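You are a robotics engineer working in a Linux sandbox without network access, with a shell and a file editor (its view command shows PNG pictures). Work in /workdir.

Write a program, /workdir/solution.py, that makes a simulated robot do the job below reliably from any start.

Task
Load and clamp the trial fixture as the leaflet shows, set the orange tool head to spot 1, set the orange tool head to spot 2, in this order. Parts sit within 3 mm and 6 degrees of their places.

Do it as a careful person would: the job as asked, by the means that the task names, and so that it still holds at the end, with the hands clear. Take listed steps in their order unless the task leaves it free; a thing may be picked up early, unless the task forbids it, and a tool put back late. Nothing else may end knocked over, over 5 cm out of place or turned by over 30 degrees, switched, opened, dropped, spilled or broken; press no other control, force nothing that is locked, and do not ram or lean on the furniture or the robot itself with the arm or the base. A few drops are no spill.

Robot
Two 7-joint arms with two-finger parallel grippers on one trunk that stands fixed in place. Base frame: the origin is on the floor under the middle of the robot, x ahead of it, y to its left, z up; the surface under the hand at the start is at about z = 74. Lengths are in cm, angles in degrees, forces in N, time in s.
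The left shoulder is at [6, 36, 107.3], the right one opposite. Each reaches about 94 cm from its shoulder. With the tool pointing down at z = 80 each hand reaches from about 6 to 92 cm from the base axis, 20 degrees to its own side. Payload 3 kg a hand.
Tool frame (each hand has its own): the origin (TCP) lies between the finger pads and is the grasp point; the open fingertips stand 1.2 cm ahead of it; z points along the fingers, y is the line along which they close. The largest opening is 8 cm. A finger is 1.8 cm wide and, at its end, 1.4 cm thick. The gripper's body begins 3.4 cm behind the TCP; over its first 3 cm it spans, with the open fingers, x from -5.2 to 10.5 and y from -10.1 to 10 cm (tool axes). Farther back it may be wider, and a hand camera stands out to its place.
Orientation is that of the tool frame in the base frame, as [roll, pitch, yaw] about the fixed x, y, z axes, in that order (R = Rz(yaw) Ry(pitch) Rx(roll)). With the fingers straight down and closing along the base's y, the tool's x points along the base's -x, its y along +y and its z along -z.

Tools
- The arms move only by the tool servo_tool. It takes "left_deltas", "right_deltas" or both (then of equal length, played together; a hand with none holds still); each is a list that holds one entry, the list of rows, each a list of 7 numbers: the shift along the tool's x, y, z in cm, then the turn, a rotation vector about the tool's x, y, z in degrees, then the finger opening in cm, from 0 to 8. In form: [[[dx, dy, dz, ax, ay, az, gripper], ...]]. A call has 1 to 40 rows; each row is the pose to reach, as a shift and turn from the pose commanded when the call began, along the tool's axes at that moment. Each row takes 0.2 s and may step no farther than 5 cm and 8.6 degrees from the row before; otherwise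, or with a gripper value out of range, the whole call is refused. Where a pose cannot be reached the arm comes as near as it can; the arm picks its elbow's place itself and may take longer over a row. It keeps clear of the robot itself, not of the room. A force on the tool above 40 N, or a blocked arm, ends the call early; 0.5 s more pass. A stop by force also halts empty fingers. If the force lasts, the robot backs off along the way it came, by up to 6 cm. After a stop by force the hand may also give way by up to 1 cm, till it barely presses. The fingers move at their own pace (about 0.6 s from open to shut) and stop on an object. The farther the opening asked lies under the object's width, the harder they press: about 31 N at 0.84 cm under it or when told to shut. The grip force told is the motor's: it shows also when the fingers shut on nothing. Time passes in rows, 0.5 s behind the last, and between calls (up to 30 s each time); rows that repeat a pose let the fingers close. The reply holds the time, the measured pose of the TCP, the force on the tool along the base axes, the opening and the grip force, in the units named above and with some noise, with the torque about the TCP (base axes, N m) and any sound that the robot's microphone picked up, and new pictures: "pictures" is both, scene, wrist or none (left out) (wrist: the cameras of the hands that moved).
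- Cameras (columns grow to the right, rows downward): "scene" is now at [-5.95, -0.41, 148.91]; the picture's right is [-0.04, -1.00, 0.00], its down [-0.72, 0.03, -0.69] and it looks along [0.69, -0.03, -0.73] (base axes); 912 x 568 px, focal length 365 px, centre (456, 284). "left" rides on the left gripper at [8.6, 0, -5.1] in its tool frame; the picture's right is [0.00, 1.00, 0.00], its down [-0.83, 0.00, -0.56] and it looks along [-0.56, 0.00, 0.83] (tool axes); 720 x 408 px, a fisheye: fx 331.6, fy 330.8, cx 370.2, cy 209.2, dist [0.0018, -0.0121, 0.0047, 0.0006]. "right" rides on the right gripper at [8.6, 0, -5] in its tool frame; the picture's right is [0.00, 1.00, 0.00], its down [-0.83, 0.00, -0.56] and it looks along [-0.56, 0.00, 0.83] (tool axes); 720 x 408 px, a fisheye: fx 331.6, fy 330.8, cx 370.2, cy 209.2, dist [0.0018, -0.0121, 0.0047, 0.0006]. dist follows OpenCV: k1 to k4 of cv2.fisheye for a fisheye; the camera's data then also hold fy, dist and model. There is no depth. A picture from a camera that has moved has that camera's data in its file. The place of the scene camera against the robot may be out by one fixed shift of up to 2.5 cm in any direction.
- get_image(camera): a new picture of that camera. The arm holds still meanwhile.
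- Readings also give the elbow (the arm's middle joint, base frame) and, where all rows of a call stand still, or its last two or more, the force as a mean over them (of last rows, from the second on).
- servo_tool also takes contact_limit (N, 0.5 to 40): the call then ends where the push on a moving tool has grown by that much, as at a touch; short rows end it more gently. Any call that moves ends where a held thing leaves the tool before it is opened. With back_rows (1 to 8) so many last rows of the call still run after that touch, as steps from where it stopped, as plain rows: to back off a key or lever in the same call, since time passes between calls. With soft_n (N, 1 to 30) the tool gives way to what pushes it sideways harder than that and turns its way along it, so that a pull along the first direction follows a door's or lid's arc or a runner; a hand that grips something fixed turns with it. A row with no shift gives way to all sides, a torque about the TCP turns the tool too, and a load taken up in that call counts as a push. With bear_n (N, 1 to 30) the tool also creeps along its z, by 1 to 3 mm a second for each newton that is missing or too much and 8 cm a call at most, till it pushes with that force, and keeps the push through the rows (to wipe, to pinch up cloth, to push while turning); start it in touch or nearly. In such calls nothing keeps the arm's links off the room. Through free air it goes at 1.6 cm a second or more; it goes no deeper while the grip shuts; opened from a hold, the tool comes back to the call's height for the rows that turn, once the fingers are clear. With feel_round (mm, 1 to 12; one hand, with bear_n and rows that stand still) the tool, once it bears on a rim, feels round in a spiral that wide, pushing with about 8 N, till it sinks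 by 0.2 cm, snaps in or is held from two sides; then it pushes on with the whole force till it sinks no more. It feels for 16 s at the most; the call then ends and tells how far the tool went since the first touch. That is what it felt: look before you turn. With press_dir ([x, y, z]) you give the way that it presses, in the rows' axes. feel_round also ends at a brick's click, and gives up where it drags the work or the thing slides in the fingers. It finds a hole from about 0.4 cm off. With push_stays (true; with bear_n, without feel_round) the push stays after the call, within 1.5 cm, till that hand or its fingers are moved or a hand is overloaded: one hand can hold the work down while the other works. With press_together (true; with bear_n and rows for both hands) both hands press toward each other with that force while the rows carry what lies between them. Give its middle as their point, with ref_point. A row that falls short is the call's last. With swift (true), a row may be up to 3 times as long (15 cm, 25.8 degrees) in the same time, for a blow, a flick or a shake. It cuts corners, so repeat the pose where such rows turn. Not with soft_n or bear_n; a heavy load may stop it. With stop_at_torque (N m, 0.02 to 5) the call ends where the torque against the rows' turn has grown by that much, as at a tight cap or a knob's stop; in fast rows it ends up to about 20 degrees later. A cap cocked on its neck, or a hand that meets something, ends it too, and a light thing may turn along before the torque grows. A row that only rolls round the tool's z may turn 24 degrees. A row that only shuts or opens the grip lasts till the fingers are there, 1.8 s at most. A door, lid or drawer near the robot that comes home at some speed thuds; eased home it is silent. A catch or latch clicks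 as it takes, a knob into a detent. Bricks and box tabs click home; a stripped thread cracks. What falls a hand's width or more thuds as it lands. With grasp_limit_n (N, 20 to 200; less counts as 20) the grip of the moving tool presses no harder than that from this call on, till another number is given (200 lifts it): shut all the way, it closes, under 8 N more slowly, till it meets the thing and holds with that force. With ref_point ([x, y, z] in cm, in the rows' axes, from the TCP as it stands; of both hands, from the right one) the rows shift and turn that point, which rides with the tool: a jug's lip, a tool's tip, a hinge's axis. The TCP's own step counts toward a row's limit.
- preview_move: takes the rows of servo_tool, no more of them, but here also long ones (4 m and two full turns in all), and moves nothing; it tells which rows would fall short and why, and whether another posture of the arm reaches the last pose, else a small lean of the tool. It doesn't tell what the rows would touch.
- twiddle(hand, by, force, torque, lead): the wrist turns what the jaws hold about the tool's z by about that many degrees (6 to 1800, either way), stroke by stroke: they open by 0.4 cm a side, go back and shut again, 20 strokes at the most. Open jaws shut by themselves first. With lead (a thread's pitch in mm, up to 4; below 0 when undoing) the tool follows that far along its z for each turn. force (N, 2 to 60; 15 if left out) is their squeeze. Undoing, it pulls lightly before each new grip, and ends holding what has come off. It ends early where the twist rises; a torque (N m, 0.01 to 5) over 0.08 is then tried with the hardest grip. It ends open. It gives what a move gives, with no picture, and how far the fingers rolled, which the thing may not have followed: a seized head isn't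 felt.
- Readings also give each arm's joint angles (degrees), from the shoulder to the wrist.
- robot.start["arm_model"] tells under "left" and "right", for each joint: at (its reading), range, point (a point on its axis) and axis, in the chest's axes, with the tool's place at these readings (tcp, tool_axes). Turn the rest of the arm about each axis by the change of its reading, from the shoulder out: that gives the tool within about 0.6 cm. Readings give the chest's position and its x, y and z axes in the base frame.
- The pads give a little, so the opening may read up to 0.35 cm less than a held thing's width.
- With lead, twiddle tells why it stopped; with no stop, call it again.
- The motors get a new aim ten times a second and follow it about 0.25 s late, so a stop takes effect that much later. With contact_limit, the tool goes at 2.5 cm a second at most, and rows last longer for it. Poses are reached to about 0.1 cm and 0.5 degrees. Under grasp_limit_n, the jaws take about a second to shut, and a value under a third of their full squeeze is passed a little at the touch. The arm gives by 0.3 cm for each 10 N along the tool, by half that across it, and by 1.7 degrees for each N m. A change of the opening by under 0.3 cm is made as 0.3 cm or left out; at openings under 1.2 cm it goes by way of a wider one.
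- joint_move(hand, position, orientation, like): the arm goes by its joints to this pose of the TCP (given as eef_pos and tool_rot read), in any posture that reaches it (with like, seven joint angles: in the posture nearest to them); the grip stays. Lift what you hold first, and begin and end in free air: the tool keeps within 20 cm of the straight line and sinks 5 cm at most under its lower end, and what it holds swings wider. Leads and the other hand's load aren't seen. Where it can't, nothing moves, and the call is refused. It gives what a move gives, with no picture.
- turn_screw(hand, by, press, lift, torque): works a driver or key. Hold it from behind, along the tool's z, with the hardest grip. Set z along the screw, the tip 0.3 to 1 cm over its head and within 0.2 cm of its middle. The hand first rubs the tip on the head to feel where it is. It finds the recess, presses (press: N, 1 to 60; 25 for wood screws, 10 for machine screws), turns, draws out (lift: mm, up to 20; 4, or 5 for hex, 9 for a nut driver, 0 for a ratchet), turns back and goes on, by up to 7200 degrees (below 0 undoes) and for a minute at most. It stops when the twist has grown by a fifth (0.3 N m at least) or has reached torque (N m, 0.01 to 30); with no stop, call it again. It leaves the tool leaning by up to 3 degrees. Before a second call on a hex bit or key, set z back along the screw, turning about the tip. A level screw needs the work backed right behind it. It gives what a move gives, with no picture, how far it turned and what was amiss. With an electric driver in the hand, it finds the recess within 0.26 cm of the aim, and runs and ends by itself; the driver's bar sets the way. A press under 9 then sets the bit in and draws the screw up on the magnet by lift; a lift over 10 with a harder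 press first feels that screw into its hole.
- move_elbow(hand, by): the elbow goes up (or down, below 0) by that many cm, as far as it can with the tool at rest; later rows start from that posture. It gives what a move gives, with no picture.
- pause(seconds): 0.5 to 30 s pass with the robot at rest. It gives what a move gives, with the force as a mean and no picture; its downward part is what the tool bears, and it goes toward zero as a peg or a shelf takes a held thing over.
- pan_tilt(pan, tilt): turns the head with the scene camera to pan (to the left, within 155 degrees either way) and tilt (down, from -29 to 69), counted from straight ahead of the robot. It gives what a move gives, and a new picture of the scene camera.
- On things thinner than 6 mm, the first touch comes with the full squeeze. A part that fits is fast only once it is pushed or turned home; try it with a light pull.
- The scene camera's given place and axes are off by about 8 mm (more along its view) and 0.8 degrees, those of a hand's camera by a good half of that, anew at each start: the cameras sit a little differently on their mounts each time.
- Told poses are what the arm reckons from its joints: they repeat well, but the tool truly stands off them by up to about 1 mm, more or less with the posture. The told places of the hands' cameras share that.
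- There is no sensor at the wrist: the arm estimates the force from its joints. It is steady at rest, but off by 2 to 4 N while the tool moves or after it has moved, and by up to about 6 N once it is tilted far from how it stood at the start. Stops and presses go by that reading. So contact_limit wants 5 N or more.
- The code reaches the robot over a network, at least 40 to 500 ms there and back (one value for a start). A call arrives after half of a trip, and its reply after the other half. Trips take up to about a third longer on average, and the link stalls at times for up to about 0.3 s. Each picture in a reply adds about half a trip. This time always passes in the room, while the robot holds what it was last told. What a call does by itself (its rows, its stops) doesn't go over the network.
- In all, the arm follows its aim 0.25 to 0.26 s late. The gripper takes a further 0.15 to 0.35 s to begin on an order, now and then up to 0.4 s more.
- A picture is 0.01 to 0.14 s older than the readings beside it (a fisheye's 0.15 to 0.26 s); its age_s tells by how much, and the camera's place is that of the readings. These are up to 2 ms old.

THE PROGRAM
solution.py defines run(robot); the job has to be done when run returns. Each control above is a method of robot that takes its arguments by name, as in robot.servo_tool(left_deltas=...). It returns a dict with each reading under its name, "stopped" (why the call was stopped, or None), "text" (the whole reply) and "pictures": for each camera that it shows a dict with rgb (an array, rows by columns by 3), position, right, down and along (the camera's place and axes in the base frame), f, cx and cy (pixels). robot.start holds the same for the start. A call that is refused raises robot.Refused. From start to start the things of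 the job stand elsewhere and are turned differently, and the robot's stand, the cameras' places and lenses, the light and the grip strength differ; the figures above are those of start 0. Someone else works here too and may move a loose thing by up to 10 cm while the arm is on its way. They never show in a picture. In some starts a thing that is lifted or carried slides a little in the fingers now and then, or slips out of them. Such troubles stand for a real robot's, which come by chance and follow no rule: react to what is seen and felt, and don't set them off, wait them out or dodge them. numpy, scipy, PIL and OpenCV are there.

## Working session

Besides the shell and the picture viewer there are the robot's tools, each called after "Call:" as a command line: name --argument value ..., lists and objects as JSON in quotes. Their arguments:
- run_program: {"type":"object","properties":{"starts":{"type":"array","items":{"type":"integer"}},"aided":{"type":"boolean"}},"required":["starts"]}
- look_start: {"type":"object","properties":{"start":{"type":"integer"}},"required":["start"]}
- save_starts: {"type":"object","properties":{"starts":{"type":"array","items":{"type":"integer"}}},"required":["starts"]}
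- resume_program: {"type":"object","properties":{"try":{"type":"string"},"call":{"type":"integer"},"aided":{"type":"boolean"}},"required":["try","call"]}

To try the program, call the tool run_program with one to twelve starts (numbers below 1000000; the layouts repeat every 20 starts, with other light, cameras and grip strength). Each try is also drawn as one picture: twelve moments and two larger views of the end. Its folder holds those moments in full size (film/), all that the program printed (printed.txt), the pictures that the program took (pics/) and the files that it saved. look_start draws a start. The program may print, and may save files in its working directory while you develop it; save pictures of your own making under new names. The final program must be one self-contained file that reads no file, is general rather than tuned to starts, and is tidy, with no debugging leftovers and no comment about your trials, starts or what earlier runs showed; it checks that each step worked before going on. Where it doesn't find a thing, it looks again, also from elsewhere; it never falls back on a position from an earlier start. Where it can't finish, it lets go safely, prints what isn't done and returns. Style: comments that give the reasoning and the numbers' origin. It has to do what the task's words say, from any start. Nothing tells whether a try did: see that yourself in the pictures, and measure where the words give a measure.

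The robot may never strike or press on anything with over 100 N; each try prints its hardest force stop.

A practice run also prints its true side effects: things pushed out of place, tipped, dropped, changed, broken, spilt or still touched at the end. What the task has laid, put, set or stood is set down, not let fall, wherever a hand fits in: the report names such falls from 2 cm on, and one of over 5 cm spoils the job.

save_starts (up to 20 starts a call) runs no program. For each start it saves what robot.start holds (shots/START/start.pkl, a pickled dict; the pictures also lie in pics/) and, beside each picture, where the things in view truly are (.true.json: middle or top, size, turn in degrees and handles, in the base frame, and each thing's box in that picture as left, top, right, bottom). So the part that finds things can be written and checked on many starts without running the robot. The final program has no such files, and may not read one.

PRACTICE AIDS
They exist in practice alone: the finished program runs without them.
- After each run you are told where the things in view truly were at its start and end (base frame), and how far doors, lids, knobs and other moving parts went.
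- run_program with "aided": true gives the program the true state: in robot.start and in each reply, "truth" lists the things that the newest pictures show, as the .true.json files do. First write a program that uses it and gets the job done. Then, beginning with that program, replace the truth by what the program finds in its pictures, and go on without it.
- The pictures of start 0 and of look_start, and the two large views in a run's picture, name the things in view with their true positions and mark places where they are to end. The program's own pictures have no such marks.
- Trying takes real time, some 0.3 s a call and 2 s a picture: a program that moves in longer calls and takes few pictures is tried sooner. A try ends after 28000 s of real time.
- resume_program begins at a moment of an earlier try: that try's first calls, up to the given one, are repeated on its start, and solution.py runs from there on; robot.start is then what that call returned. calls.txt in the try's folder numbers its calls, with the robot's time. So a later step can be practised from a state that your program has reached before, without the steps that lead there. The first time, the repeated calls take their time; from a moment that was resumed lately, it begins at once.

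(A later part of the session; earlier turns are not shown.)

```bash
cd /workdir && cat src/e_cell.py
```

```text
# --------------------------------------------------------------------------- getting about

Stance = collections.namedtuple("Stance", "cost pose opening")  # of a hand round a part


class Bench:
    """What is known of the things on the bench, and how the hands get about among them."""

    def __init__(self, robot):
        self.robot = robot
        self.hands = [Hand(robot, "left"), Hand(robot, "right")]
        self.origin = None                              # the fixture's pose
        self.clamps = dict.fromkeys(SPOTS, CLAMP_OPEN)  # each lever's angle
        self.head = PARK                                # y of the tool head
        self.loose, self.loaded = [], []                # things on the bench and in the fixture

    def lever(self, y, angle):
        return self.origin @ frame(CLAMP_PIVOT[0], y, CLAMP_PIVOT[1], pitch=-angle)

    def things(self, *but):
        """All known things, but for the given things and shapes."""
        things = self.loose + self.loaded
        if self.origin is not None:
            things += [Thing(FIXTURE, self.origin),
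                       Thing(TOOL_HEAD, self.origin @ frame(y=self.head)),
                       *(Thing(LEVER, self.lever(*clamp)) for clamp in self.clamps.items())]
        return [thing for thing in things if thing not in but and thing.shape not in but]

    def way_up(self, hand, pose):
        """The pose at or beside this one from which the hand and its load can rise straight up."""
        points, things = hand.points(), self.things()
        best, least = pose, np.inf
        for aside in (0, 1, 2.5, 4, 6):
            for bearing in range(0, 360, 45) if aside else [0]:
                if least > 0.15 * aside:
                    foot = frame(*apply(frame(yaw=bearing), [aside, 0, 0])) @ pose
                    path = [pose + (foot - pose) * k / 3 for k in (1, 2, 3)]
                    path += [raised(foot, height) for height in np.arange(1, 12, 1.3)]
                    room = clearance(points, path, things, 1.3)
                    cost = 0.15 * aside + ((1.3 - room[3:]) ** 2).sum() + 10 * (room < 0.3).sum()
                    if cost < least:
                        best, least = foot, cost
        return best

    def travel(self, hand, goal):
        """Go up, across and down, no higher than need be: a part that slips then falls least."""
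        if goal is not hand.home:
            self.park(*(other for other in self.hands if other is not hand))
        points, things = hand.points(), self.things()
        start, end = self.way_up(hand, hand.pose), self.way_up(hand, goal)
        for height in np.arange(TABLE_Z, 125, 1.5):
            a, b = (raised(pose, max(0, height - pose[2, 3])) for pose in (start, end))
            path = [a, *hand.line(a, b, 2.5)]
            # Loose parts, at most 4.3 high, may have been moved to anywhere on the way.
            if (min(apply(pose, points)[:, 2].min() for pose in path) > TABLE_Z + 5.5
                    and clearance(points, path, things).min() > 1.8):
                break
        hand.move(start, a, b, end, goal, step=3.5 if hand.part else 4.5)

    def park(self, *hands):
        for hand in hands:
            if gap(hand.pose, hand.home)[0] > 2:
                self.travel(hand, hand.home)
            if abs(hand.angles[2]) > 10:  # the elbow drifts outwards and never comes back by itself
                hand.read(self.robot.joint_move(
                    hand=hand.name, position=hand.reply[hand.name + "_eef_pos"],
                    orientation=hand.reply[hand.name + "_tool_rot"],
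                    like=hand.posture(hand.home).tolist()))

    def approach(self, hand, goal, opening):
        """Travel with the empty hand, by way of its home if the elbow has to be set right."""
        if abs(hand.angles[2]) > 28:
            self.park(hand)
        if opening > hand.opening + 0.5 and clearance(
                finger_points(opening), [hand.pose], self.things())[0] < 2:
            hand.move(raised(hand.pose, 6))
        hand.opening = opening
        self.travel(hand, goal)

    def stances(self, part, pose, grasps, skews=(0,)):
        """The hands' best ways to hold a part that is at a pose: {(hand, grasp): stance}.

        Fingers that close askew turn the part square to them, which needs room for the part.
        """
        things, result = self.things(part), {}
        for grasp in grasps:
            options = []
            for turn, skew in itertools.product(part.kind.turns, skews):
                stance = pose @ turn @ grasp.pose
                stance[:3, :3] = (frame(yaw=skew) @ stance)[:3, :3]
                if stance[2, 2] > -0.4:
                    continue
                # The fingers are known better than the palm. They are checked from a little
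                # higher up, as their tips are meant to come close to what the part rests on.
                above = [raised(stance, height) for height in (0.7, 2.7, 4.7)]
                tips = finger_points(grasp.opening(skew))
                room = min(clearance(tips, above, things, 1.2).min() + 0.4,
                           clearance(PALM_SKIN, [stance, above[2]], things, 1.6).min())
                if skew and clearance(part.kind.skin, [above[0] @ inv(grasp.pose)], things)[0] < 0.4:
                    continue
                if room > 0.6:
                    options.append(Stance(3 * (1.6 - room) ** 2 + abs(skew) / 15 + grasp.cost,
                                          stance, grasp.opening(skew)))
            for hand in self.hands:
                ranked = [o._replace(cost=o.cost + hand.strain(o.pose)) for o in options]
                for option in sorted(ranked, key=lambda option: option.cost):
                    if hand.reaches(option.pose, raised(option.pose, 10)):
                        result[hand, grasp] = option
                        break
        return result


# ---------------------------------------------------------------------------------- looking

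LEVEL = [1, 1, 0.02, 0.01, 0.01, 10]  # the freedom of a thing that stands on a known surface

# Each hand's pictures of the fixture and of its half of the bench (mirrored for the right hand):
# x and y of the point looked at, the camera's distance, and the tool's yaw and tilt.
SURVEY = [(0, 4, 40, 0, 5), (2, 0, 24, 30, 10), (0, 0, 24, -50, 28), (0, 4, 24, -90, 0),
          (-12, 12, 31, -40, 30), (8, 38, 31, -50, 25), (-7, 40, 31, 0, 15)]


class Survey(Bench):
    """Finds the things on the bench."""

    def __init__(self, robot):
        super().__init__(robot)
        self.overview = []  # pictures that together show the whole bench

    def look(self, hand, target, distance, yaw, tilt):
        """A picture of a point, from as near to the given view as the hand can safely get."""
        pose = tool(*target, yaw, tilt) @ frame(*-apply(hand.eye, [0, 0, distance]))
        points = np.vstack([PALM_SKIN, finger_points(8)])
        for _ in range(40):
            if clearance(points, [pose], self.things())[0] < 2.9:
                pose = raised(pose, 2)
            elif not hand.reaches(pose):
                pose = frame(*0.06 * (tool(55, 30 * hand.side, 100) - pose)[:3, 3]) @ pose
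            else:
                break
        self.approach(hand, pose, 8.0)
        return hand.view()

    def look_around(self, target, distance):
        """Pictures of a point by the nearer hand, from one side after the other."""
        hand = min(self.hands, key=lambda hand: abs(hand.polar(frame(*target))[0] - 50))
        bearing = hand.polar(frame(*target))[1]
        for turn, tilt in ((20, 20), (-70, 10), (-140, 10)):
            yield self.look(hand, target, distance, bearing + turn * hand.side, tilt)

    def spot_fixture(self):
        """Place the fixture to a few cm by its maroon plate in the scene camera."""
        picture = self.robot.start["pictures"]["scene"]
        for pan in (None, 0, 35, -35):
            if pan is not None:
                self.park(*self.hands)
                picture = self.robot.pan_tilt(pan=pan, tilt=48)["pictures"]["scene"]
            views = [View(picture, camera_pose(picture))]
            centre = np.array([60, 0, TABLE_Z + PLATE_TOP])
            for plate in patches(views, [], MAROON, FIXTURE.high - FIXTURE.low, centre, 60, 1):
                yaw = (yaw_of(plate) + 90) % 180 - 90  # its clamps face the robot
                starts = [frame(*plate[:2, 3], TABLE_Z, yaw + turn) @ frame(*-FIXTURE.middle[:2])
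                          for turn in range(-9, 10, 3)]
                pose = refine(FIXTURE, scan(FIXTURE, starts, views, [], 7, 0.7), views, LEVEL)
                if agreement(FIXTURE, pose, views) > 0.25:
                    self.origin = pose
                    return
        raise Failed("the fixture is not to be seen")

    def calibrate(self, hand, views):
        """Find the fixture's pose and how the camera really sits on the hand."""
        things = self.things(FIXTURE)
        tools = [view.pose @ inv(hand.eye) for view in views]

        def model(x):
            return (self.origin @ twist([*x[:3], 0, 0, x[3]]),
                    [pose @ twist(x[4:]) @ hand.eye for pose in tools])

        def adjust(spread, reaches):
            x = fit(FIXTURE, views, model, spread, things, reaches)
            self.origin, hand.eye = model(x)[0], twist(x[4:]) @ hand.eye

        # The fixture tells how the camera is turned. Where it sits is told better by the hand's
        # own pads, since that is free of the millimetre by which the arm misjudges its pose.
        adjust([1, 1, 0.05, 1] + [0.6] * 6, (8, 8, 5, 3, 2, 1.2))
        shift = fit(PADS, views, lambda x: (np.eye(4), [frame(*x) @ hand.eye] * len(views)),
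                    [0.2] * 3, reaches=(5, 3, 2, 1.2, 1))
        hand.eye = frame(*shift) @ hand.eye
        adjust([0.2] * 4 + [0.001] * 3 + [0.05] * 3, (3, 2, 1.2))
        for view, pose in zip(views, tools):
            view.pose = pose @ hand.eye
        dbg('calib', hand.name, untwist(self.origin), untwist(hand.eye), shift, agreement(FIXTURE, self.origin, views, things))
        if agreement(FIXTURE, self.origin, views, things) < 0.45:
            raise Failed(f"the {hand.name} camera does not make out the fixture")

    def levels(self, point):
        """The heights of the surfaces within 3 cm of a point that a part could lie on."""
        heights = [TABLE_Z]
        for thing in self.things():
            local = apply(inv(thing.pose), point)
            for corners in thing.shape.solids:
                low, high = corners.min(0), corners.max(0)
                top = apply(thing.pose, corners)[:, 2].max()
                if ((local > low - 3)[:2].all() and (local < high + 3)[:2].all()
                        and (high - low)[:2].prod() > 8 and top < TABLE_Z + 5
                        and all(abs(top - height) > 0.35 for height in heights)):
                    heights.append(top)
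        return heights

    def leads(self, kind, views, centre, radius):
        """Batches of leads, the likeliest first. A lead is a list of poses to scan from."""
        if kind is LEAFLETS:  # it matters only where it stands close behind the fixture
            yield [[self.origin @ frame(x, y, 0, yaw) for x in (22, 28, 34)
                    for yaw in range(-20, 21, 4)] for y in range(-18, 13, 6)]
            return
        if kind is NUTS:
            yield [[board.pose @ frame(x, y, RIB_TOP, yaw) for yaw in range(0, 60, 12)]
                   for board in self.loose if board.kind is BOARDS for x in (-6, 0) for y in (-3, 3)]
        step = min(12, 70 / max(kind.size))  # a turn that shifts its ends by 6 mm
        if not kind.small:  # it shows as a grey patch
            height = TABLE_Z + kind.shape.solids[0][:, 2].max()
            yield [[frame(*patch[:2, 3], TABLE_Z, yaw_of(patch) + half + k * step)
                    for half in range(0, 360 // len(kind.turns), 180) for k in range(-3, 4)]
                   for patch in patches(views, self.things(), GREY, kind.size,
                                        np.r_[centre[:2], height], radius + max(kind.size), 5)]
        if kind.small or (kind is BRACKETS and radius < 20):  # else it takes too long
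            yaws = [0] if kind.round else np.arange(0, 360 / len(kind.turns), step)
            wood, grid = plan_view(views, self.things(), WOOD, np.r_[centre[:2], TABLE_Z], radius, 6)
            yield [[frame(*point[:2], height, yaw) for yaw in yaws]
                   for point in grid[cv2.dilate(wood, np.ones((3, 3), np.uint8)) > -0.5]
                   if any(20 < hand.polar(frame(*point))[0] < 90 for hand in self.hands)
                   for height in self.levels(point)]

    def missing(self, kind):
        return max(1, len(kind.seats)) - sum(t.kind is kind for t in self.loose + self.loaded)

    def match(self, kind, starts, views, things, span, spread=LEVEL):
        """The pose of a thing of this kind within `span` of the start poses, or None."""
        pose = scan(kind.shape, starts, views, things, span, span / 12)
        spread = [*spread[:5], 0.001 if kind.round else spread[5]]
        pose = refine(kind.shape, pose, views, spread, things)
        dbg('match', kind.name, untwist(pose), agreement(kind.shape, pose, views, things), len(views), span)
        return pose if agreement(kind.shape, pose, views, things) > kind.proof else None

    def follow(self, kind, starts, views):
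        """Follow up a lead. Returns the agreement and the pose, if the pictures bear it out."""
        shape, things = kind.shape, self.things()
        shown = best_views(views, shape, starts[len(starts) // 2], things, 3)
        pose = scan(shape, starts, shown, things, 3.3, 0.275)
        if agreement(shape, pose, shown, things) > 0.1:
            shown = best_views(views, shape, pose, things, 4)
            if len(shown) < (2 if kind.small else 1):  # in one picture any screw looks like a pin
                return None
            pose = self.match(kind, [pose], shown, things, 1)
            # A real part rests on something and reaches into nothing.
            if pose is not None and (kind.skin is None
                                     or abs(clearance(kind.skin, [pose], things)[0]) < 0.3):
                return agreement(shape, pose, shown, things), pose
        return None

    def take_stock(self, views, centre, radius):
        """Forget what the pictures show to be gone, and search them for all that is missing."""
        for part in list(self.loose):
            things = self.things(part)
            shown = best_views(views, part.shape, part.pose, things, 3)
            if shown and part.kind is not LEAFLETS and norm(part.middle - centre) < radius + 10:
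                part.pose = self.match(part.kind, [part.pose], shown, things, 0.6)
                if part.pose is None:
                    self.loose.remove(part)
        for kind in (LEAFLETS, BOARDS, MEMBERS, BRACKETS, NUTS, PINS):  # large things hide small
            for leads in self.leads(kind, views, centre, radius) if self.missing(kind) else ():
                found = filter(None, [self.follow(kind, starts, views) for starts in leads])
                for _, pose in sorted(found, key=lambda find: -find[0]):
                    part = Part(kind, pose)
                    if self.missing(kind) and all(
                            norm(part.middle - other.middle) > min(kind.size[:2]) * 0.9
                            for other in self.loose + self.loaded if other.kind is kind):
                        self.loose.append(part)
                if not self.missing(kind):
                    break
        dbg('stock', *[(t.kind.name[-6:], *untwist(t.pose)[[0, 1, 2, 5]].round(1).tolist()) for t in self.loose])

    def survey(self, turn=0):
        """Look over the whole bench with both hands; `turn` gives other points of view."""
        self.overview = []
        for hand in self.hands:
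            views = []
            for x, y, distance, yaw, tilt in SURVEY:
                views.append(self.look(hand, apply(self.origin, [x, y * hand.side, 0]), distance,
                                       (yaw + turn) * hand.side, tilt))
                if len(views) == 1:  # before the hand goes down, undo the scene camera's error
                    starts = [self.origin @ frame(yaw=yaw) for yaw in (-3, -1.5, 0, 1.5, 3)]
                    self.origin = refine(FIXTURE, scan(FIXTURE, starts, views, [], 7, 0.4), views,
                                         LEVEL, reaches=(8, 5, 3, 2))
            self.calibrate(hand, views)
            self.overview += views
        self.take_stock(self.overview, apply(self.origin, [0, -12, 0]), 72)

    def search(self, kind, last_seen):
        """Look for a part near where it was last, from several sides, and then everywhere."""
        if last_seen is not None:
            views = []
            for view in self.look_around(np.r_[last_seen[:2], TABLE_Z + 1], 27):
                views.append(view)
                if len(views) > 1:
                    self.take_stock(views, last_seen, 12)
                    if not self.missing(kind):
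                        return
        self.survey(turn=-35)
```

```bash
cd /workdir && cat src/f_job.py; cat dev.py rp.py fake.py lg.sh; ls runs
```

```text
# ---------------------------------------------------------------------------------- the job

class Job(Survey):
    """The steps of the task. Each checks its own result and raises Failed if that is amiss."""

    def __init__(self, robot):
        super().__init__(robot)
        self.last_seen = None  # where a part went missing

    def prepare(self):
        self.spot_fixture()
        self.survey()

    def lose(self, part, why):
        self.loose = [other for other in self.loose if other is not part]
        self.last_seen = part.middle
        return Failed(f"the {part.kind.name} {why}")

    def fixture_in(self, view, near, *held):
        """The fixture's pose as one picture has it, which takes in the arm's error just there."""
        return refine(FIXTURE, self.origin, [view], [0.1, 0.1, 0.06, 0.04, 0.04, 0.1],
                      [*self.things(FIXTURE), *held], about=near)

    def choose(self, kind, goal):
        """The part, hand, grasp and tool pose to pick with, if possible to serve at the goal."""
        at_goal = self.stances(Part(kind, goal), goal, kind.grasps)
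        skews = (0, -12, 12, -24, 24, -36, 36) if kind is BRACKETS else (0,)
        options = []
        for part in [part for part in self.loose if part.kind is kind]:
            for key, stance in self.stances(part, part.pose, kind.grasps, skews).items():
                options.append((stance.cost + at_goal.get(key, [100])[0], part, *key, stance))
        if not options:
            raise Failed(f"no {kind.name} is found where a hand can take it")
        best = min(options, key=lambda option: option[0])
        dbg('choose', kind.name, best[0], best[2].name, best[3].pose[:3, 3], best[4].pose[:3, 3], 'yaw', yaw_of(best[4].pose), 'tilt', np.degrees(np.arcsin(best[4].pose[2, 0])), best[4].opening)
        return best[1:]

    def pick(self, part, hand, grasp, stance):
        kind, things, held = part.kind, self.things(part), inv(part.pose) @ stance.pose
        self.approach(hand, raised(stance.pose, 8), stance.opening)
        # Someone may move the part at any time, so it is measured again up to the last moment.
        views = []
        for span in (1.2, 0.4):
            if views:
                hand.move(raised(part.pose @ held, 3), step=2)
            views.append(hand.view())
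            pose = self.match(kind, [part.pose], views[-1:], things, span)
            if pose is None:
                raise self.lose(part, "is no longer where it was")
            part.pose = pose
        left = hand.lower(part.pose @ held, 0.5)
        if left < 0.3:
            hand.set_fingers(0)
        if abs(hand.width - grasp.width) > min(0.3, 0.6 * grasp.width):
            hand.set_fingers(stance.opening)
            hand.move(raised(hand.pose, 4), step=1.5)
            raise self.lose(part, "did not come between the fingers as it should")
        self.loose.remove(part)
        # The pads centre the part and square it up; along them it stays where it was.
        drift = untwist(inv(hand.pose) @ part.pose @ held) * [1, 0, 1, 0, 1, 0]
        hand.part, hand.grasp, hand.hold = part, grasp, twist(drift) @ inv(grasp.pose)
        hand.move(raised(hand.pose, 1.1), step=0.6)

    def measure_hold(self, hand):
        """See how the part sits in the fingers, where it can slide and swivel between the pads."""
        view, part = hand.view(), hand.part
        if not hand.holds():
            raise Failed(f"the {part.kind.name} has slipped out")
        shape, views = part.shape, [view]
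        same = refine(shape, hand.pose @ hand.hold, views, [0.03, 0.03, 0.03, 0.2, 0.2, 0.3],
                      about=hand.pose)
        starts = [hand.pose @ frame(pitch=swivel) @ hand.hold for swivel in range(-24, 25, 4)]
        slid = scan(shape, starts, views, [], 1.2, 0.08, hand.pose[:3, [0, 2]].T)
        slid = refine(shape, slid, views, [0.2, 0.03, 0.2, 0.2, 3, 0.3], about=hand.pose)
        scores = [agreement(shape, pose, views) for pose in (same, slid)]
        dbg('hold same', untwist(inv(hand.pose) @ same @ inv(hand.hold)), scores[0], 'slid', untwist(inv(hand.pose) @ slid @ inv(hand.hold)), scores[1])
        # One picture tells little along its line of sight: believe in a slide only on good proof.
        part.pose = slid if scores[1] > scores[0] + 0.08 else same
        hand.hold = inv(hand.pose) @ part.pose
        return view

    def stance_at(self, hand, goal):
        """The tool pose that brings the held part to a goal, or None."""
        grasp = Grasp(inv(hand.hold), hand.grasp.width)
        stance = self.stances(hand.part, goal, [grasp]).get((hand, grasp))
        return stance and stance.pose

    def release(self, hand, rise):
        part = hand.part
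        part.pose = hand.pose @ hand.hold
        hand.set_fingers(hand.grasp.opening())
        hand.part = None
        self.loose.append(part)
        hand.move(raised(hand.pose, 1), raised(hand.pose, rise), step=2)

    def free_places(self, kind):
        """Points on bare bench with room for a part and a hand, those in easiest reach first."""
        radius = norm(kind.size[:2]) / 2
        wood, grid = plan_view(self.overview, self.things(), WOOD, self.origin[:3, 3], 50, 1)
        # Closing the gaps counts in the places where parts lay when the pictures were taken.
        bench = cv2.morphologyEx((wood > 0.3).astype(np.uint8), cv2.MORPH_CLOSE, np.ones((9, 9)))
        inside = cv2.distanceTransform(bench, cv2.DIST_L2, 3) > radius + 4
        places = [frame(*point[:2], TABLE_Z) for point in grid[::3, ::3][inside[::3, ::3]]]
        ring = np.vstack([circle(0, 0, 1, r, 16) for r in np.arange(0, radius + 4.5)])
        room = clearance(ring, places, self.things()) if places else []
        return sorted((place for place, free in zip(places, room) if free > 0.95),
                      key=lambda place: max(abs(hand.polar(place)[0] - 45) for hand in self.hands))

    def set_aside(self, hand, goal=None):
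        """Stand the held part on the bench, if possible where a new grasp takes it to the goal."""
        part, kind = hand.part, hand.part.kind
        at_goal = {} if goal is None else self.stances(part, goal, kind.grasps)
        yaws = (0, 45, -45, 90, -90) if len(kind.turns) < 6 else (0,)
        options = []
        for place, yaw in itertools.product(self.free_places(kind)[:24:3], yaws):
            place = place @ frame(yaw=yaw_of(self.origin) + yaw)
            stance = self.stance_at(hand, place)
            if stance is not None:
                onward = self.stances(part, place, kind.grasps)
                cost = min([onward[key].cost for key in onward if key in at_goal], default=100)
                options.append((cost, stance @ hand.hold))
                if cost < 2 or not at_goal:
                    break
        if not options:
            raise Failed(f"there is no room to set the {kind.name} down")
        place = min(options, key=lambda option: option[0])[1]
        dbg('aside', untwist(place), len(options))
        self.travel(hand, raised(place @ inv(hand.hold), 4))
        self.measure_hold(hand)
        hand.move(raised(place @ inv(hand.hold), 0.8), step=1.5)
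        hand.lower(raised(place @ inv(hand.hold), -0.1), 0.15)
        self.release(hand, 5)
        part.pose = place

    def insert(self, hand, seat, stance):
        """Aim the held part at its seat and lower it home."""
        part = hand.part
        seat = inv(self.origin) @ stance @ hand.hold  # the same seat, turned as the hand has it
        self.travel(hand, raised(stance, 4))
        for width in (3, 5, 7):
            for _ in range(3):
                view = self.measure_hold(hand)
                stance = self.fixture_in(view, self.origin @ seat, part) @ seat @ inv(hand.hold)
                distance, angle = gap(hand.pose, raised(stance, 4))
                dbg('aim', stance[:3, 3], distance, angle)
                if distance < 0.5 and angle < 3:
                    break
                hand.move(raised(stance, 4), step=1)
            hand.move(raised(stance, 2.5), step=0.8)
            left = hand.lower(raised(stance, -0.1), 0.25)
            if left > 0.3 and hand.holds():
                hand.servo([hand.pose] * 3, bear_n=10, feel_round=width,
                           press_dir=(-hand.pose[2, :3]).tolist())
                left = hand.pose[2, 3] - stance[2, 3]
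            dbg('left', left, hand.pose[:3, 3] - stance[:3, 3])
            if left < 0.3 or not hand.holds():
                self.release(hand, 6)
                return
            hand.move(raised(hand.pose, 4 - left), step=0.8)
        self.set_aside(hand)
        raise Failed(f"the {part.kind.name} does not go home")

    def check_seat(self, part, seat, views):
        """Count a part as loaded once a picture shows it within 3 mm and 6 degrees of its seat."""
        kind = part.kind
        for view in views:
            goal = self.fixture_in(view, self.origin @ seat) @ seat
            pose = self.match(kind, [goal], [view], self.things(part), 0.12,
                              [0.03, 0.03, 0.1, 0.3, 0.3, 5])
            if pose is not None: dbg('seat', untwist(inv(goal) @ pose))
            if pose is not None and np.all(np.array(gap(goal, pose)) < (0.3, 6)):
                self.loose.remove(part)
                self.loaded.append(Part(kind, self.origin @ seat))
                return
        raise self.lose(part, "is not seen in its seat")

    def load(self, kind, seat):
        """Bring one part into its seat, carrying on from wherever the last attempt broke off."""
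        for hand in self.hands:
            if hand.part and not hand.holds():
                self.last_seen, hand.part = hand.pose[:3, 3], None
        for _ in range(3):  # a part may need to be set down to change the grasp or the hand
            hand = next((hand for hand in self.hands if hand.part), None)
            if hand is None:
                if self.missing(kind):
                    self.search(kind, self.last_seen)
                part, hand, grasp, stance = self.choose(kind, self.origin @ seat)
                self.pick(part, hand, grasp, stance)
            part, goal = hand.part, self.origin @ seat
            stance = self.stance_at(hand, goal)
            if stance is not None:
                self.insert(hand, seat, stance)
                views = itertools.chain([hand.view()], self.look_around(goal[:3, 3], 18))
                self.check_seat(part, seat, views)
                return
            self.set_aside(hand, goal)
        raise Failed(f"no grasp takes the {kind.name} to its seat")

    def hand_for(self, path):
        able = [hand for hand in self.hands if hand.reaches(*path)]
        if not able:
            raise Failed("it is out of reach")
        return min(able, key=lambda hand: max(map(hand.strain, path)))

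    def take_hold(self, hand, pose, width):
        """Come down on a handle of this width and grip it."""
        self.approach(hand, raised(pose, 4), width + 2)
        if hand.lower(pose, 0.5) < 0.5:
            hand.set_fingers(0)
        if abs(hand.width - width) > 0.4:
            self.let_go(hand, width)
            raise Failed("the fingers missed the handle")

    def let_go(self, hand, width):
        hand.set_fingers(width + 2)
        hand.move(raised(hand.pose, 6), step=2)

    def shut_clamp(self, y):
        """Pinch the red grip 6.8 cm from the pivot and swing it up, a little past its catch."""
        # The grip swivels between the pads, so the hand need only follow a part of the turn.
        arc = [tool(*apply(self.lever(y, angle), [0, 0, 6.8]), yaw_of(self.origin), 25 - 0.3 * angle)
               for angle in np.linspace(self.clamps[y], -2, 20)]
        hand = self.hand_for(arc[::6])
        self.take_hold(hand, arc[0], 1.6)
        hand.servo(arc + arc[-1:])
        self.let_go(hand, 1.6)
        self.clamps[y] = 0
        views = [self.look(hand, self.lever(y, 0)[:3, 3], 22, -50 * hand.side, 5)]
        scores = {angle: agreement(LEVER, self.lever(y, angle), views, self.things(LEVER))
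                  for angle in range(0, 90, 2)}
        self.clamps[y] = max(scores, key=scores.get)
        dbg('clamp', self.clamps[y], np.array(list(scores.values()))[:8])
        if self.clamps[y] > 2:
            raise Failed("the clamp is not shut")

    def set_head(self, y):
        """Slide the tool head by its knob into the detent of a spot, and leave it there."""
        start, end = (self.origin @ tool(KNOB[0], at, KNOB[1]) for at in (self.head, y))
        hand = self.hand_for([start, end])
        self.take_hold(hand, start, 2.2)
        hand.servo(hand.line(hand.pose, end, 1.0) + [end] * 2)
        self.head = apply(inv(self.origin), hand.pose[:3, 3])[1]
        self.let_go(hand, 2.2)
        view = self.look(hand, apply(self.origin, [2, self.head, 8]), 26, yaw_of(self.origin), -5)
        origin = self.fixture_in(view, self.origin @ frame(y=y))
        pose = refine(TOOL_HEAD, origin @ frame(y=self.head), [view],
                      [0.01, 0.5, 0.01, 0.01, 0.01, 0.01], self.things(TOOL_HEAD), about=origin,
                      reaches=(8, 5, 3, 2, 1.2))
        dbg('head', self.head, apply(inv(origin), pose[:3, 3])[1], agreement(TOOL_HEAD, pose, [view]))
        self.head = apply(inv(origin), pose[:3, 3])[1]
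        if abs(self.head - y) > 0.25:
            raise Failed(f"the tool head stands {abs(self.head - y):.1f} cm off the spot")

    def withdraw(self):
        """Set down whatever is still held, and take the hands clear."""
        for hand in self.hands:
            if hand.holds():
                self.set_aside(hand)
            hand.part = None
            if hand.opening == 0:
                self.let_go(hand, min(hand.width, 6))
        self.park(*self.hands)


def attempt(robot, name, step, *arguments):
    """Try a step several times: parts get moved, slide and slip. Returns whether it worked."""
    for _ in range(6):
        try:
            step(*arguments)
            return True
        except (Failed, robot.Refused) as setback:
            print(f"{name}: {setback}")
    return False


def run(robot):
    job = Job(robot)
    steps = [("find the fixture and the parts", job.prepare)]
    for kind in (PINS, MEMBERS, BRACKETS, NUTS):
        steps += [(f"load {kind.name} {number}", job.load, kind, seat)
                  for number, seat in enumerate(kind.seats, 1)]
    steps += [(f"shut clamp {number}", job.shut_clamp, y) for number, y in enumerate(SPOTS, 1)]
    steps += [(f"set the tool head to spot {number}", job.set_head, y)
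              for number, y in enumerate(SPOTS, 1)]
    while steps and attempt(robot, *steps[0]):
        del steps[0]
    attempt(robot, "take the hands clear", job.withdraw)
    print("Not done: " + ", ".join(step[0] for step in steps) if steps else "The job is done.")
import glob,json,pickle,sys,time,os
from PIL import Image
for _f in sorted(glob.glob('/workdir/src/[a-y]_*.py')): exec(compile(open(_f).read(),_f,'exec'))
np.set_printoptions(precision=2,suppress=True,linewidth=170)
def loadpic(f):
    c=json.load(open(f.replace('.png','.json'))); c={k:(np.array(v) if isinstance(v,list) else v) for k,v in c.items()}
    c['rgb']=np.array(Image.open(f).convert('RGB')); return c
def fingers_at(tool,w,m=0): return [Thing(FINGER,tool@frame(yaw=a)@frame(y=w/2-m)) for a in (0,180)]
def overlay(view,things,sc=2,gain=1.3,occl=None):
    im=cv2.resize(np.clip(view.image*gain,0,255).astype(np.uint8),None,fx=sc,fy=sc,interpolation=cv2.INTER_CUBIC)
    cols=[(0,255,0),(0,255,255),(255,255,0),(255,0,255),(80,160,255)]
    for i,t in enumerate(things):
        e=view.outline(t.shape,t.pose,[o for o in (things if occl is None else occl) if o is not t])
        for u in view.project(apply(t.pose,e[:,:3])):
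            x,y=int(round((u[0]+.5)*sc-1)),int(round((u[1]+.5)*sc-1)); im[y:y+2,x:x+2]=cols[i%5]
    return im
def crop(view,things,P,r,sc=4,gain=1.5,occl=None):
    u=view.project(np.array(P,float)); im=overlay(view,things,sc,gain,occl)
    return cv2.getRectSubPix(im,(2*r*sc,2*r*sc),(float(np.clip(int(u[0]*sc),0,im.shape[1]-1))+.5,float(np.clip(int(u[1]*sc),0,im.shape[0]-1))+.5))[::-1,::-1]
def sheet(ims,cols,out='pics/a.png'):
    h=max(i.shape[0] for i in ims);w=max(i.shape[1] for i in ims)
    W=np.zeros((h*((len(ims)+cols-1)//cols),w*cols,3),np.uint8)
    for k,i in enumerate(ims): W[k//cols*h:k//cols*h+i.shape[0],k%cols*w:k%cols*w+i.shape[1]]=i
    Image.fromarray(W).save(out)
def rig(F,a=(85,85),y=25.5):
    return [Thing(FIXTURE,F),Thing(TOOL_HEAD,F@frame(y=y))]+[Thing(LEVER,F@frame(CLAMP_PIVOT[0],s,CLAMP_PIVOT[1],pitch=-b)) for s,b in zip(SPOTS,a)]
def truth_things(T):
    """true poses in my models' frames"""
    out={'pin':[],'bracket':[],'nut':[],'cross':[],'board':[]}
    for t in T:
        n=t['name'];c=t['centre']
        if 'left toggle' in n: out['F']=frame(t['pivot'][0]+5.9,t['pivot'][1]-6.5,74)
        elif 'foot_top_z' not in t: continue
        elif 'pin' in n: out['pin'].append(frame(c[0],c[1],t['foot_top_z'][0]))
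        elif 'bracket' in n: out['bracket'].append(frame(c[0],c[1],t['foot_top_z'][0],yaw=t['yaw']+90)@frame(-.05))
        elif 'nut' in n: out['nut'].append(frame(c[0],c[1],t['foot_top_z'][0],yaw=t['yaw']+90))
        elif 'cross' in n: out['cross'].append(frame(c[0],c[1],t['foot_top_z'][0],yaw=t['yaw']+90))
        elif 'board' in n: out['board'].append(frame(c[0],c[1],74,yaw=t['yaw']+90))
        elif 'leaflet' in n: out['leaflet']=t
    return out
def truth(s):
    T={}
    for c in ['scene','left','right']:
        for t in json.load(open(f'/workdir/shots/{s%20}/pics/000_{c}.true.json'))['things']: T[(t['name'],tuple(t['centre']))]=t
    return truth_things(T.values())
SH={'pin':PIN,'bracket':BRACKET,'nut':NUT,'cross':CROSS_MEMBER,'board':BOARD}
def loose(t): return [Thing(SH[k],p) for k in SH for p in t[k]]
def records(run):
    f=open(f'/workdir/runs/{run}/rec.pkl','rb'); out=[]
    while True:
        try: n,kw,r=pickle.load(f)
        except Exception: return out
        if isinstance(r,dict):
            for p in r['pictures'].values(): p['rgb']=cv2.imdecode(p['rgb'],-1)
        out.append((n,kw,r))
def start_of(run): return int(run.split('start')[1])
class Replay:
    class Refused(Exception): pass
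    def __init__(s,run): s.rec=records(run); s.start=s.rec[0][2]; s.n=0
    def __getattr__(s,name):
        def call(**kw):
            s.n+=1; n,k,r=s.rec[s.n]; assert n==name and set(k)==set(kw),(s.n,n,name,set(k),set(kw))
            if isinstance(r,str): raise s.Refused(r)
            return r
        return call

QUIET={'match'}
def dbg(*a):
    if a[0] not in QUIET: print('  .', *[round(float(x), 2) if isinstance(x, (float, np.floating)) else x for x in a])
def toolpose(r,h): return frame(*r[h+'_eef_pos'],*r[h+'_tool_rot'][::-1])
RUNS7=[f'007_start{s}' for s in (2,4,6,8,11,14)]
def views7(run,h):
    R=records(run); C=pickle.load(open('/workdir/poses7.pkl','rb'))[run,h]
    rs=[r for n,kw,r in R if kw.get('pictures') and h+'_deltas' in kw]
    T=[toolpose(r,h) for r in rs]; eye=twist(np.mean([untwist(inv(t)@c) for t,c in zip(T,C)][:5],0))
    V=[]
    for r,t in zip(rs,T):
        v=View(r['pictures'][h]); v.screens=fingers(t,8); v.pose=t@eye; v.tool=t; V.append(v)
    return V,eye
EYE0=twist([8.6,0,-5.1,0,0,0]); EYE0[:3,:3]=twist([0,0,0,-26.83,-26.83,87.03])[:3,:3]
def view6(n,h='right',w=None):
    v=View(loadpic(f'/workdir/runs/006_start0/pics/{n:03d}_{h}.png')); told=v.pose.copy(); v.told=told
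    v.tool=told@inv(EYE0); v.screens=fingers(v.tool,w) if w else []
    if os.path.exists(f'/workdir/m6{h}.npy'): v.pose=told@np.load(f'/workdir/m6{h}.npy')
    return v
def resid(sh,p,V,things):
    tot=n=0
    for v in V:
        e=v.outline(sh,p,things)
        if len(e):
            px,nn,w=v.trace(e,p); f,c=v.nearest_edges(px,nn,1.2); r=((f-px)*nn).sum(1); tot+=(w*c*np.log1p((r/.5)**2)).sum(); n+=(w*c).sum()
    return tot/n
def tune(build,x,cases,spread,d=.04,rounds=2):
    x=np.array(x,float)
    def cost(x):
        sh=build(*x); return np.mean([resid(sh,refine(sh,p,V,spread,th,reaches=(1.5,1)),V,th) for p,V,th in cases])
    c0=cost(x)
    for _ in range(rounds):
        for k in range(len(x)):
            e=np.eye(len(x))[k]*d; a,b=cost(x-e),cost(x+e); cur=a+b-2*c0
            s=np.clip((a-b)/2/cur,-2,2) if cur>0 else 2*np.sign(a-b); c=cost(x+s*e)
            if c<c0: x=x+s*e;c0=c
        print(x.round(3).tolist(),round(c0,3),flush=True)
    return x
"""Collect (event, kind, pose, picture index, eye, ...) from a run by replaying its own solution.py"""
from dev import *
def events(run):
    f=f'/workdir/runs/{run}/ev.pkl'
    if os.path.exists(f): return pickle.load(open(f,'rb'))
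    src=open(f'/workdir/runs/{run}/solution.py').read().split('# ---- development recorder')[0]; G={}; exec(src,G)
    rb=Replay(run); ev=[]
    def hook(*a):
        L=sys._getframe(1).f_locals; job=L['self']; up=sys._getframe(2).f_code.co_name
        e=dict(what=a[0],up=up,n=rb.n,origin=job.origin,eyes={h.name:h.eye for h in job.hands},clamps=dict(job.clamps),head=job.head,
               loose=[(p.kind.name,p.pose) for p in job.loose],loaded=[(p.kind.name,p.pose) for p in job.loaded])
        if a[0]=='match':
            if up not in('pick','check_seat'): return
            e.update(kind=L['kind'].name,pose=L['pose'])
        elif a[0]=='hold same': e.update(kind=L['part'].kind.name,pose=L['same'],hold=L['hand'].hold)
        ev.append(e)
    G['dbg']=hook; G['print']=lambda *a:None
    try: G['run'](rb)
    except (AssertionError,IndexError) as e: print('diverged',run,e)
    pickle.dump(ev,open(f,'wb')); return ev
KN={k.name:k for k in (PINS,MEMBERS,BRACKETS,NUTS,BOARDS,LEAFLETS)}
_R={}
def evview(run,e,n=None):
    if run not in _R: _R[run]=records(run)
    name,kw,r=_R[run][n or e['n']]; h='left' if 'left_deltas' in kw else 'right'; T=toolpose(r,h)
    v=View(r['pictures'][h],T@e['eyes'][h],fingers(T,r[h+'_grip_width'])); v.tool=T; v.hand=h; v.width=r[h+'_grip_width']; return v
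def evthings(e):
    return rig(e['origin'],list(e['clamps'].values()),e['head'])+[Part(KN[k],p) for k,p in e['loose']+e['loaded'] if not('pose' in e and k==e['kind'] and norm(p[:3,3]-e['pose'][:3,3])<1.5)]
if __name__=='__main__':
    for r in sys.argv[1:]: print(r,len(events(r)))
def surveyed(run):
    """a Job with the run's overview pictures, using the current code"""
    R=records(run)
    class Rb: start=R[0][2]
    job=Job(Rb); Q=[r for n,kw,r in R if kw.get('pictures')]
    def look(hand,*a):
        hand.read(Q.pop(0)); return View(hand.reply["pictures"][hand.name], hand.pose @ hand.eye, fingers(hand.pose, hand.width))
    job.look=look; job.take_stock=lambda *a:None; job.prepare(); del job.take_stock
    return job
QUIET.add('calib')
from dev import *
import dev
class Fake:
    class Refused(Exception): pass
    def __init__(s,n):
        s.start=pickle.load(open(f'/workdir/shots/{n}/start.pkl','rb')); s.r=dict(s.start); s.calls=s.rows=s.pics=0; s.worst=(9,); s.unreach=0
    def servo_tool(s,**kw):
        h='left' if 'left_deltas' in kw else 'right'; rows=np.array(kw[h+'_deltas'][0]); T=toolpose(s.r,h)
        P=[T@twist(r) for r in rows]; assert len(P)<=40
        for a,b in zip([T]+P,P): g=gap(a,b); assert g[0]<=5 and g[1]<=8.6,g
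        hand=[x for x in s.job.hands if x.name==h][0]
        if gap(T,P[-1])[0]>7:
            c=clearance(hand.points(),P[2:],s.job.things()); 
            if c.min()<s.worst[0]: s.worst=(round(float(c.min()),2),s.calls,int(c.argmin()),len(P),hand.part and hand.part.kind.name)
            bad=[p for p in P[::3] if hand.posture(p) is None]
            if bad: s.unreach+=1; s.job.note('UNREACH',h,*bad[0][:3,3].round(),round(yaw_of(bad[0])))
        s.calls+=1; s.rows+=len(P); s.pics+='pictures' in kw
        r=s.r=dict(s.r); r[h+'_eef_pos']=P[-1][:3,3].tolist(); r[h+'_tool_rot']=Rotation.from_matrix(P[-1][:3,:3]).as_euler('xyz',degrees=True).tolist()
        r[h+'_grip_width']=rows[-1][6] or s.w; r['stopped']=None; r[h+'_joint angles']=[0]*7
        return r
class FJ(Job):
    def note(s,*a): s.notes.append(' '.join(map(str,a)))
    def match(s,kind,starts,*a): return starts[0]
    def measure_hold(s,hand): hand.view(); hand.part.pose=hand.pose@hand.hold
    def fixture_in(s,*a): return s.origin
    def pick(s,part,hand,g,st):
        stance=st.pose
        sk=min(gap(part.pose@t@g.pose,stance)[1] for t in part.kind.turns)
        s.robot.w=g.width; s.note('|',part.kind.name.split()[1][:3],hand.name[0],round(yaw_of(stance)),*([] if part.kind is NUTS else [f't{np.degrees(np.arcsin(stance[2,0])):.0f}']),*([f'({g.pose[0,3]:g},{g.pose[1,3]:g},s{sk:.0f},c{st.cost:.1f})'] if not part.kind.small else [])); super().pick(part,hand,g,st)
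    def insert(s,hand,seat,stance): s.note('>',round(yaw_of(stance))); super().insert(hand,seat,stance)
    def set_aside(s,hand,goal=None): p=hand.part; super().set_aside(hand,goal); s.note('ASIDE',*apply(inv(s.origin),p.pose[:3,3])[:2].round())
    def take_hold(s,hand,pose,w): s.robot.w=w; s.note('|',hand.name[0]); super().take_hold(hand,pose,w)
def fake(n):
    r=Fake(n); job=r.job=FJ(r); job.notes=[]; t=truth(n); job.origin=t['F']
    K={'bracket':BRACKETS,'nut':NUTS,'cross':MEMBERS,'board':BOARDS,'pin':PINS}
    job.loose=[Part(K[k],p) for k in K for p in t[k]]
    def pv(views,things,colour,centre,half,step):
        line=np.arange(-half,half+step/2,step); grid=np.stack(np.meshgrid(line,line,[0],indexing='ij'),-1)[:,:,0]+centre
        l=apply(inv(job.origin),grid); return ((l[...,0]>-21.7)&(l[...,0]<22)&(abs(l[...,1])<55))*2.-1,grid
    dev.plan_view=pv
    return r,job
Hand.view=lambda h:h.servo([h.pose],pictures='wrist')
if __name__=='__main__':
  QUIET.update(['choose','aim','left','seat','aside'])
  for n in map(int,sys.argv[1:]):
    r,job=fake(n); t0=time.time()
    try:
        for kind in (PINS,MEMBERS,BRACKETS,NUTS):
            for seat in kind.seats: job.load(kind,seat)
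    except Failed as e: job.note('FAILED',e)
    print(n,f'{time.time()-t0:.0f}s c{r.calls} r{r.rows} p{r.pics}',r.worst,*job.notes,flush=True)
#!/bin/sh
# lg.sh run pattern before after [max]
grep -v 'match.* 1$' /workdir/runs/$1/log.txt | grep -m ${5:-1} -B $3 -A $4 -- "$2" | sed 's/ j \[[^]]*\]//; s/, /,/g; s/  */ /g; s/contact_limit/cl/; s/pictures=wrist/PIC/; s/; the commanded pose is now the measured one//' | sed "s,the force on the tool changed by as much.*,TOUCH,; s,stopped in row,row,; s, (.... hand):,,; s, (right hand):,," | cut -c1-190
002_start1
003_start15
004_start35
005_start13
006_start0
007_start11
007_start14
007_start2
007_start4
007_start6
007_start8
008_start20
008_start22
008_start31
008_start37
009_start43
009_start44
009_start46
009_start49
009_start50
009_start51
009_start52
009_start53
009_start54
009_start55
009_start56
009_start59
```

```bash
cd /workdir && for r in runs/008* runs/009*; do echo "== $r"; head -c 700 $r/printed.txt; done; ls runs/009_start43; cat t23.py t22.py
```

```text
== runs/008_start20
The job is done.
== runs/008_start22
load seat bracket 2: the seat bracket did not come between the fingers as it should
load weld nut 4: the left arm stopped short: stopped in row 4 (left hand): the held thing left the tool; the commanded pose is now the measured one
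The job is done.
== runs/008_start31
load seat bracket 2: the seat bracket did not come between the fingers as it should
load seat bracket 2: the seat bracket did not come between the fingers as it should
load seat bracket 2: the seat bracket did not come between the fingers as it should
load seat bracket 2: the seat bracket did not come between the fingers as it should
load seat bracket 2: the seat bracket did not come between the fingers as it should
load seat bracket 2: the seat bracket did not come between the fingers as it should
Not done: load seat bracket 2, load weld nut 1, load weld nut 2, load weld nut 3, load weld nut 4, shut clamp 1, shut clamp 2, set the tool head to spot 1, set the tool head to spot 2
== runs/008_start37
The job is done.
== runs/009_start43
The job is done.
== runs/009_start44
load weld nut 1: the right arm stopped short: stopped in row 17 (right hand): the held thing left the tool; the commanded pose is now the measured one
load weld nut 2: the right arm stopped short: stopped in row 4 (right hand): the held thing left the tool; the commanded pose is now the measured one
The job is done.
== runs/009_start46
The job is done.
== runs/009_start49
The job is done.
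== runs/009_start50
load seat bracket 2: the right arm stopped short: None
load seat bracket 2: the right arm stopped short: None
load seat bracket 2: the right arm stopped short: None
The job is done.
== runs/009_start51
The job is done.
== runs/009_start52
The job is done.
== runs/009_start53
The job is done.
== runs/009_start54
load locating pin 1: the right arm stopped short: stopped in row 16 (right hand): the held thing left the tool; the commanded pose is now the measured one
The job is done.
== runs/009_start55
The job is done.
== runs/009_start56
The job is done.
== runs/009_start59
load seat bracket 2: no seat bracket is found where a hand can take it
load seat bracket 2: no seat bracket is found where a hand can take it
load seat bracket 2: no seat bracket is found where a hand can take it
load seat bracket 2: no seat bracket is found where a hand can take it
load seat bracket 2: no seat bracket is found where a hand can take it
load seat bracket 2: no seat bracket is found where a hand can take it
Not done: load seat bracket 2, load weld nut 1, load weld nut 2, load weld nut 3, load weld nut 4, shut clamp 1, shut clamp 2, set the tool head to spot 1, set the tool head to spot 2
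calls.txt
ev.pkl
film
film.png
log.txt
pics
printed.txt
rec.pkl
solution.py
from rp import *
M={' board':'board','member':'cross','racket':'bracket','ld nut':'nut','ng pin':'pin'}
for f in sorted(sum([glob.glob(f'runs/{a}*/log.txt') for a in sys.argv[1:]],[])):
    t=truth(start_of(f.split('/')[1])); l=[l for l in open(f) if '. stock' in l][0]; S=eval('['+l.split('stock')[1].replace(') (','),(')+']')
    print(f[14:-8],len(S),[(s[0],round(float(d),1)) for s in S if s[0] in M for d in [min(norm(p[:3,3]-s[1:4]) for p in t[M[s[0]]])] if d>.3],end='; ')
import re,glob,sys,numpy as np
np.set_printoptions(precision=2,suppress=True,linewidth=170)
num=lambda s:np.array(re.findall(r'-?\d+\.?\d*',s),float)
S={}
for f in sorted(sum([glob.glob(f'runs/{a}*/log.txt') for a in sys.argv[1:]],[])):
    for l in open(f):
        if '. choose' in l: k=l.split()[3]
        if 'hold same' in l:
            v=num(l); S.setdefault(('hold',k),[]).append(max(v[6],v[13]))
            if v[13]>v[6]+.05 or abs(v[:3]).max()>.08: print(f[5:16],k,v[:6],v[6],v[7:13],v[13])
        m=re.match(r'  \. match \w+ (\w+) .*\] (\S+) (\d) (\S+)',l)
        if m and m[4] in('1.2','0.4','0.12'): S.setdefault((m[4],m[1]),[]).append(float(m[2]))
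for k in sorted(S): print(k,len(S[k]),np.sort(S[k])[:6],np.median(S[k]).round(2))
```

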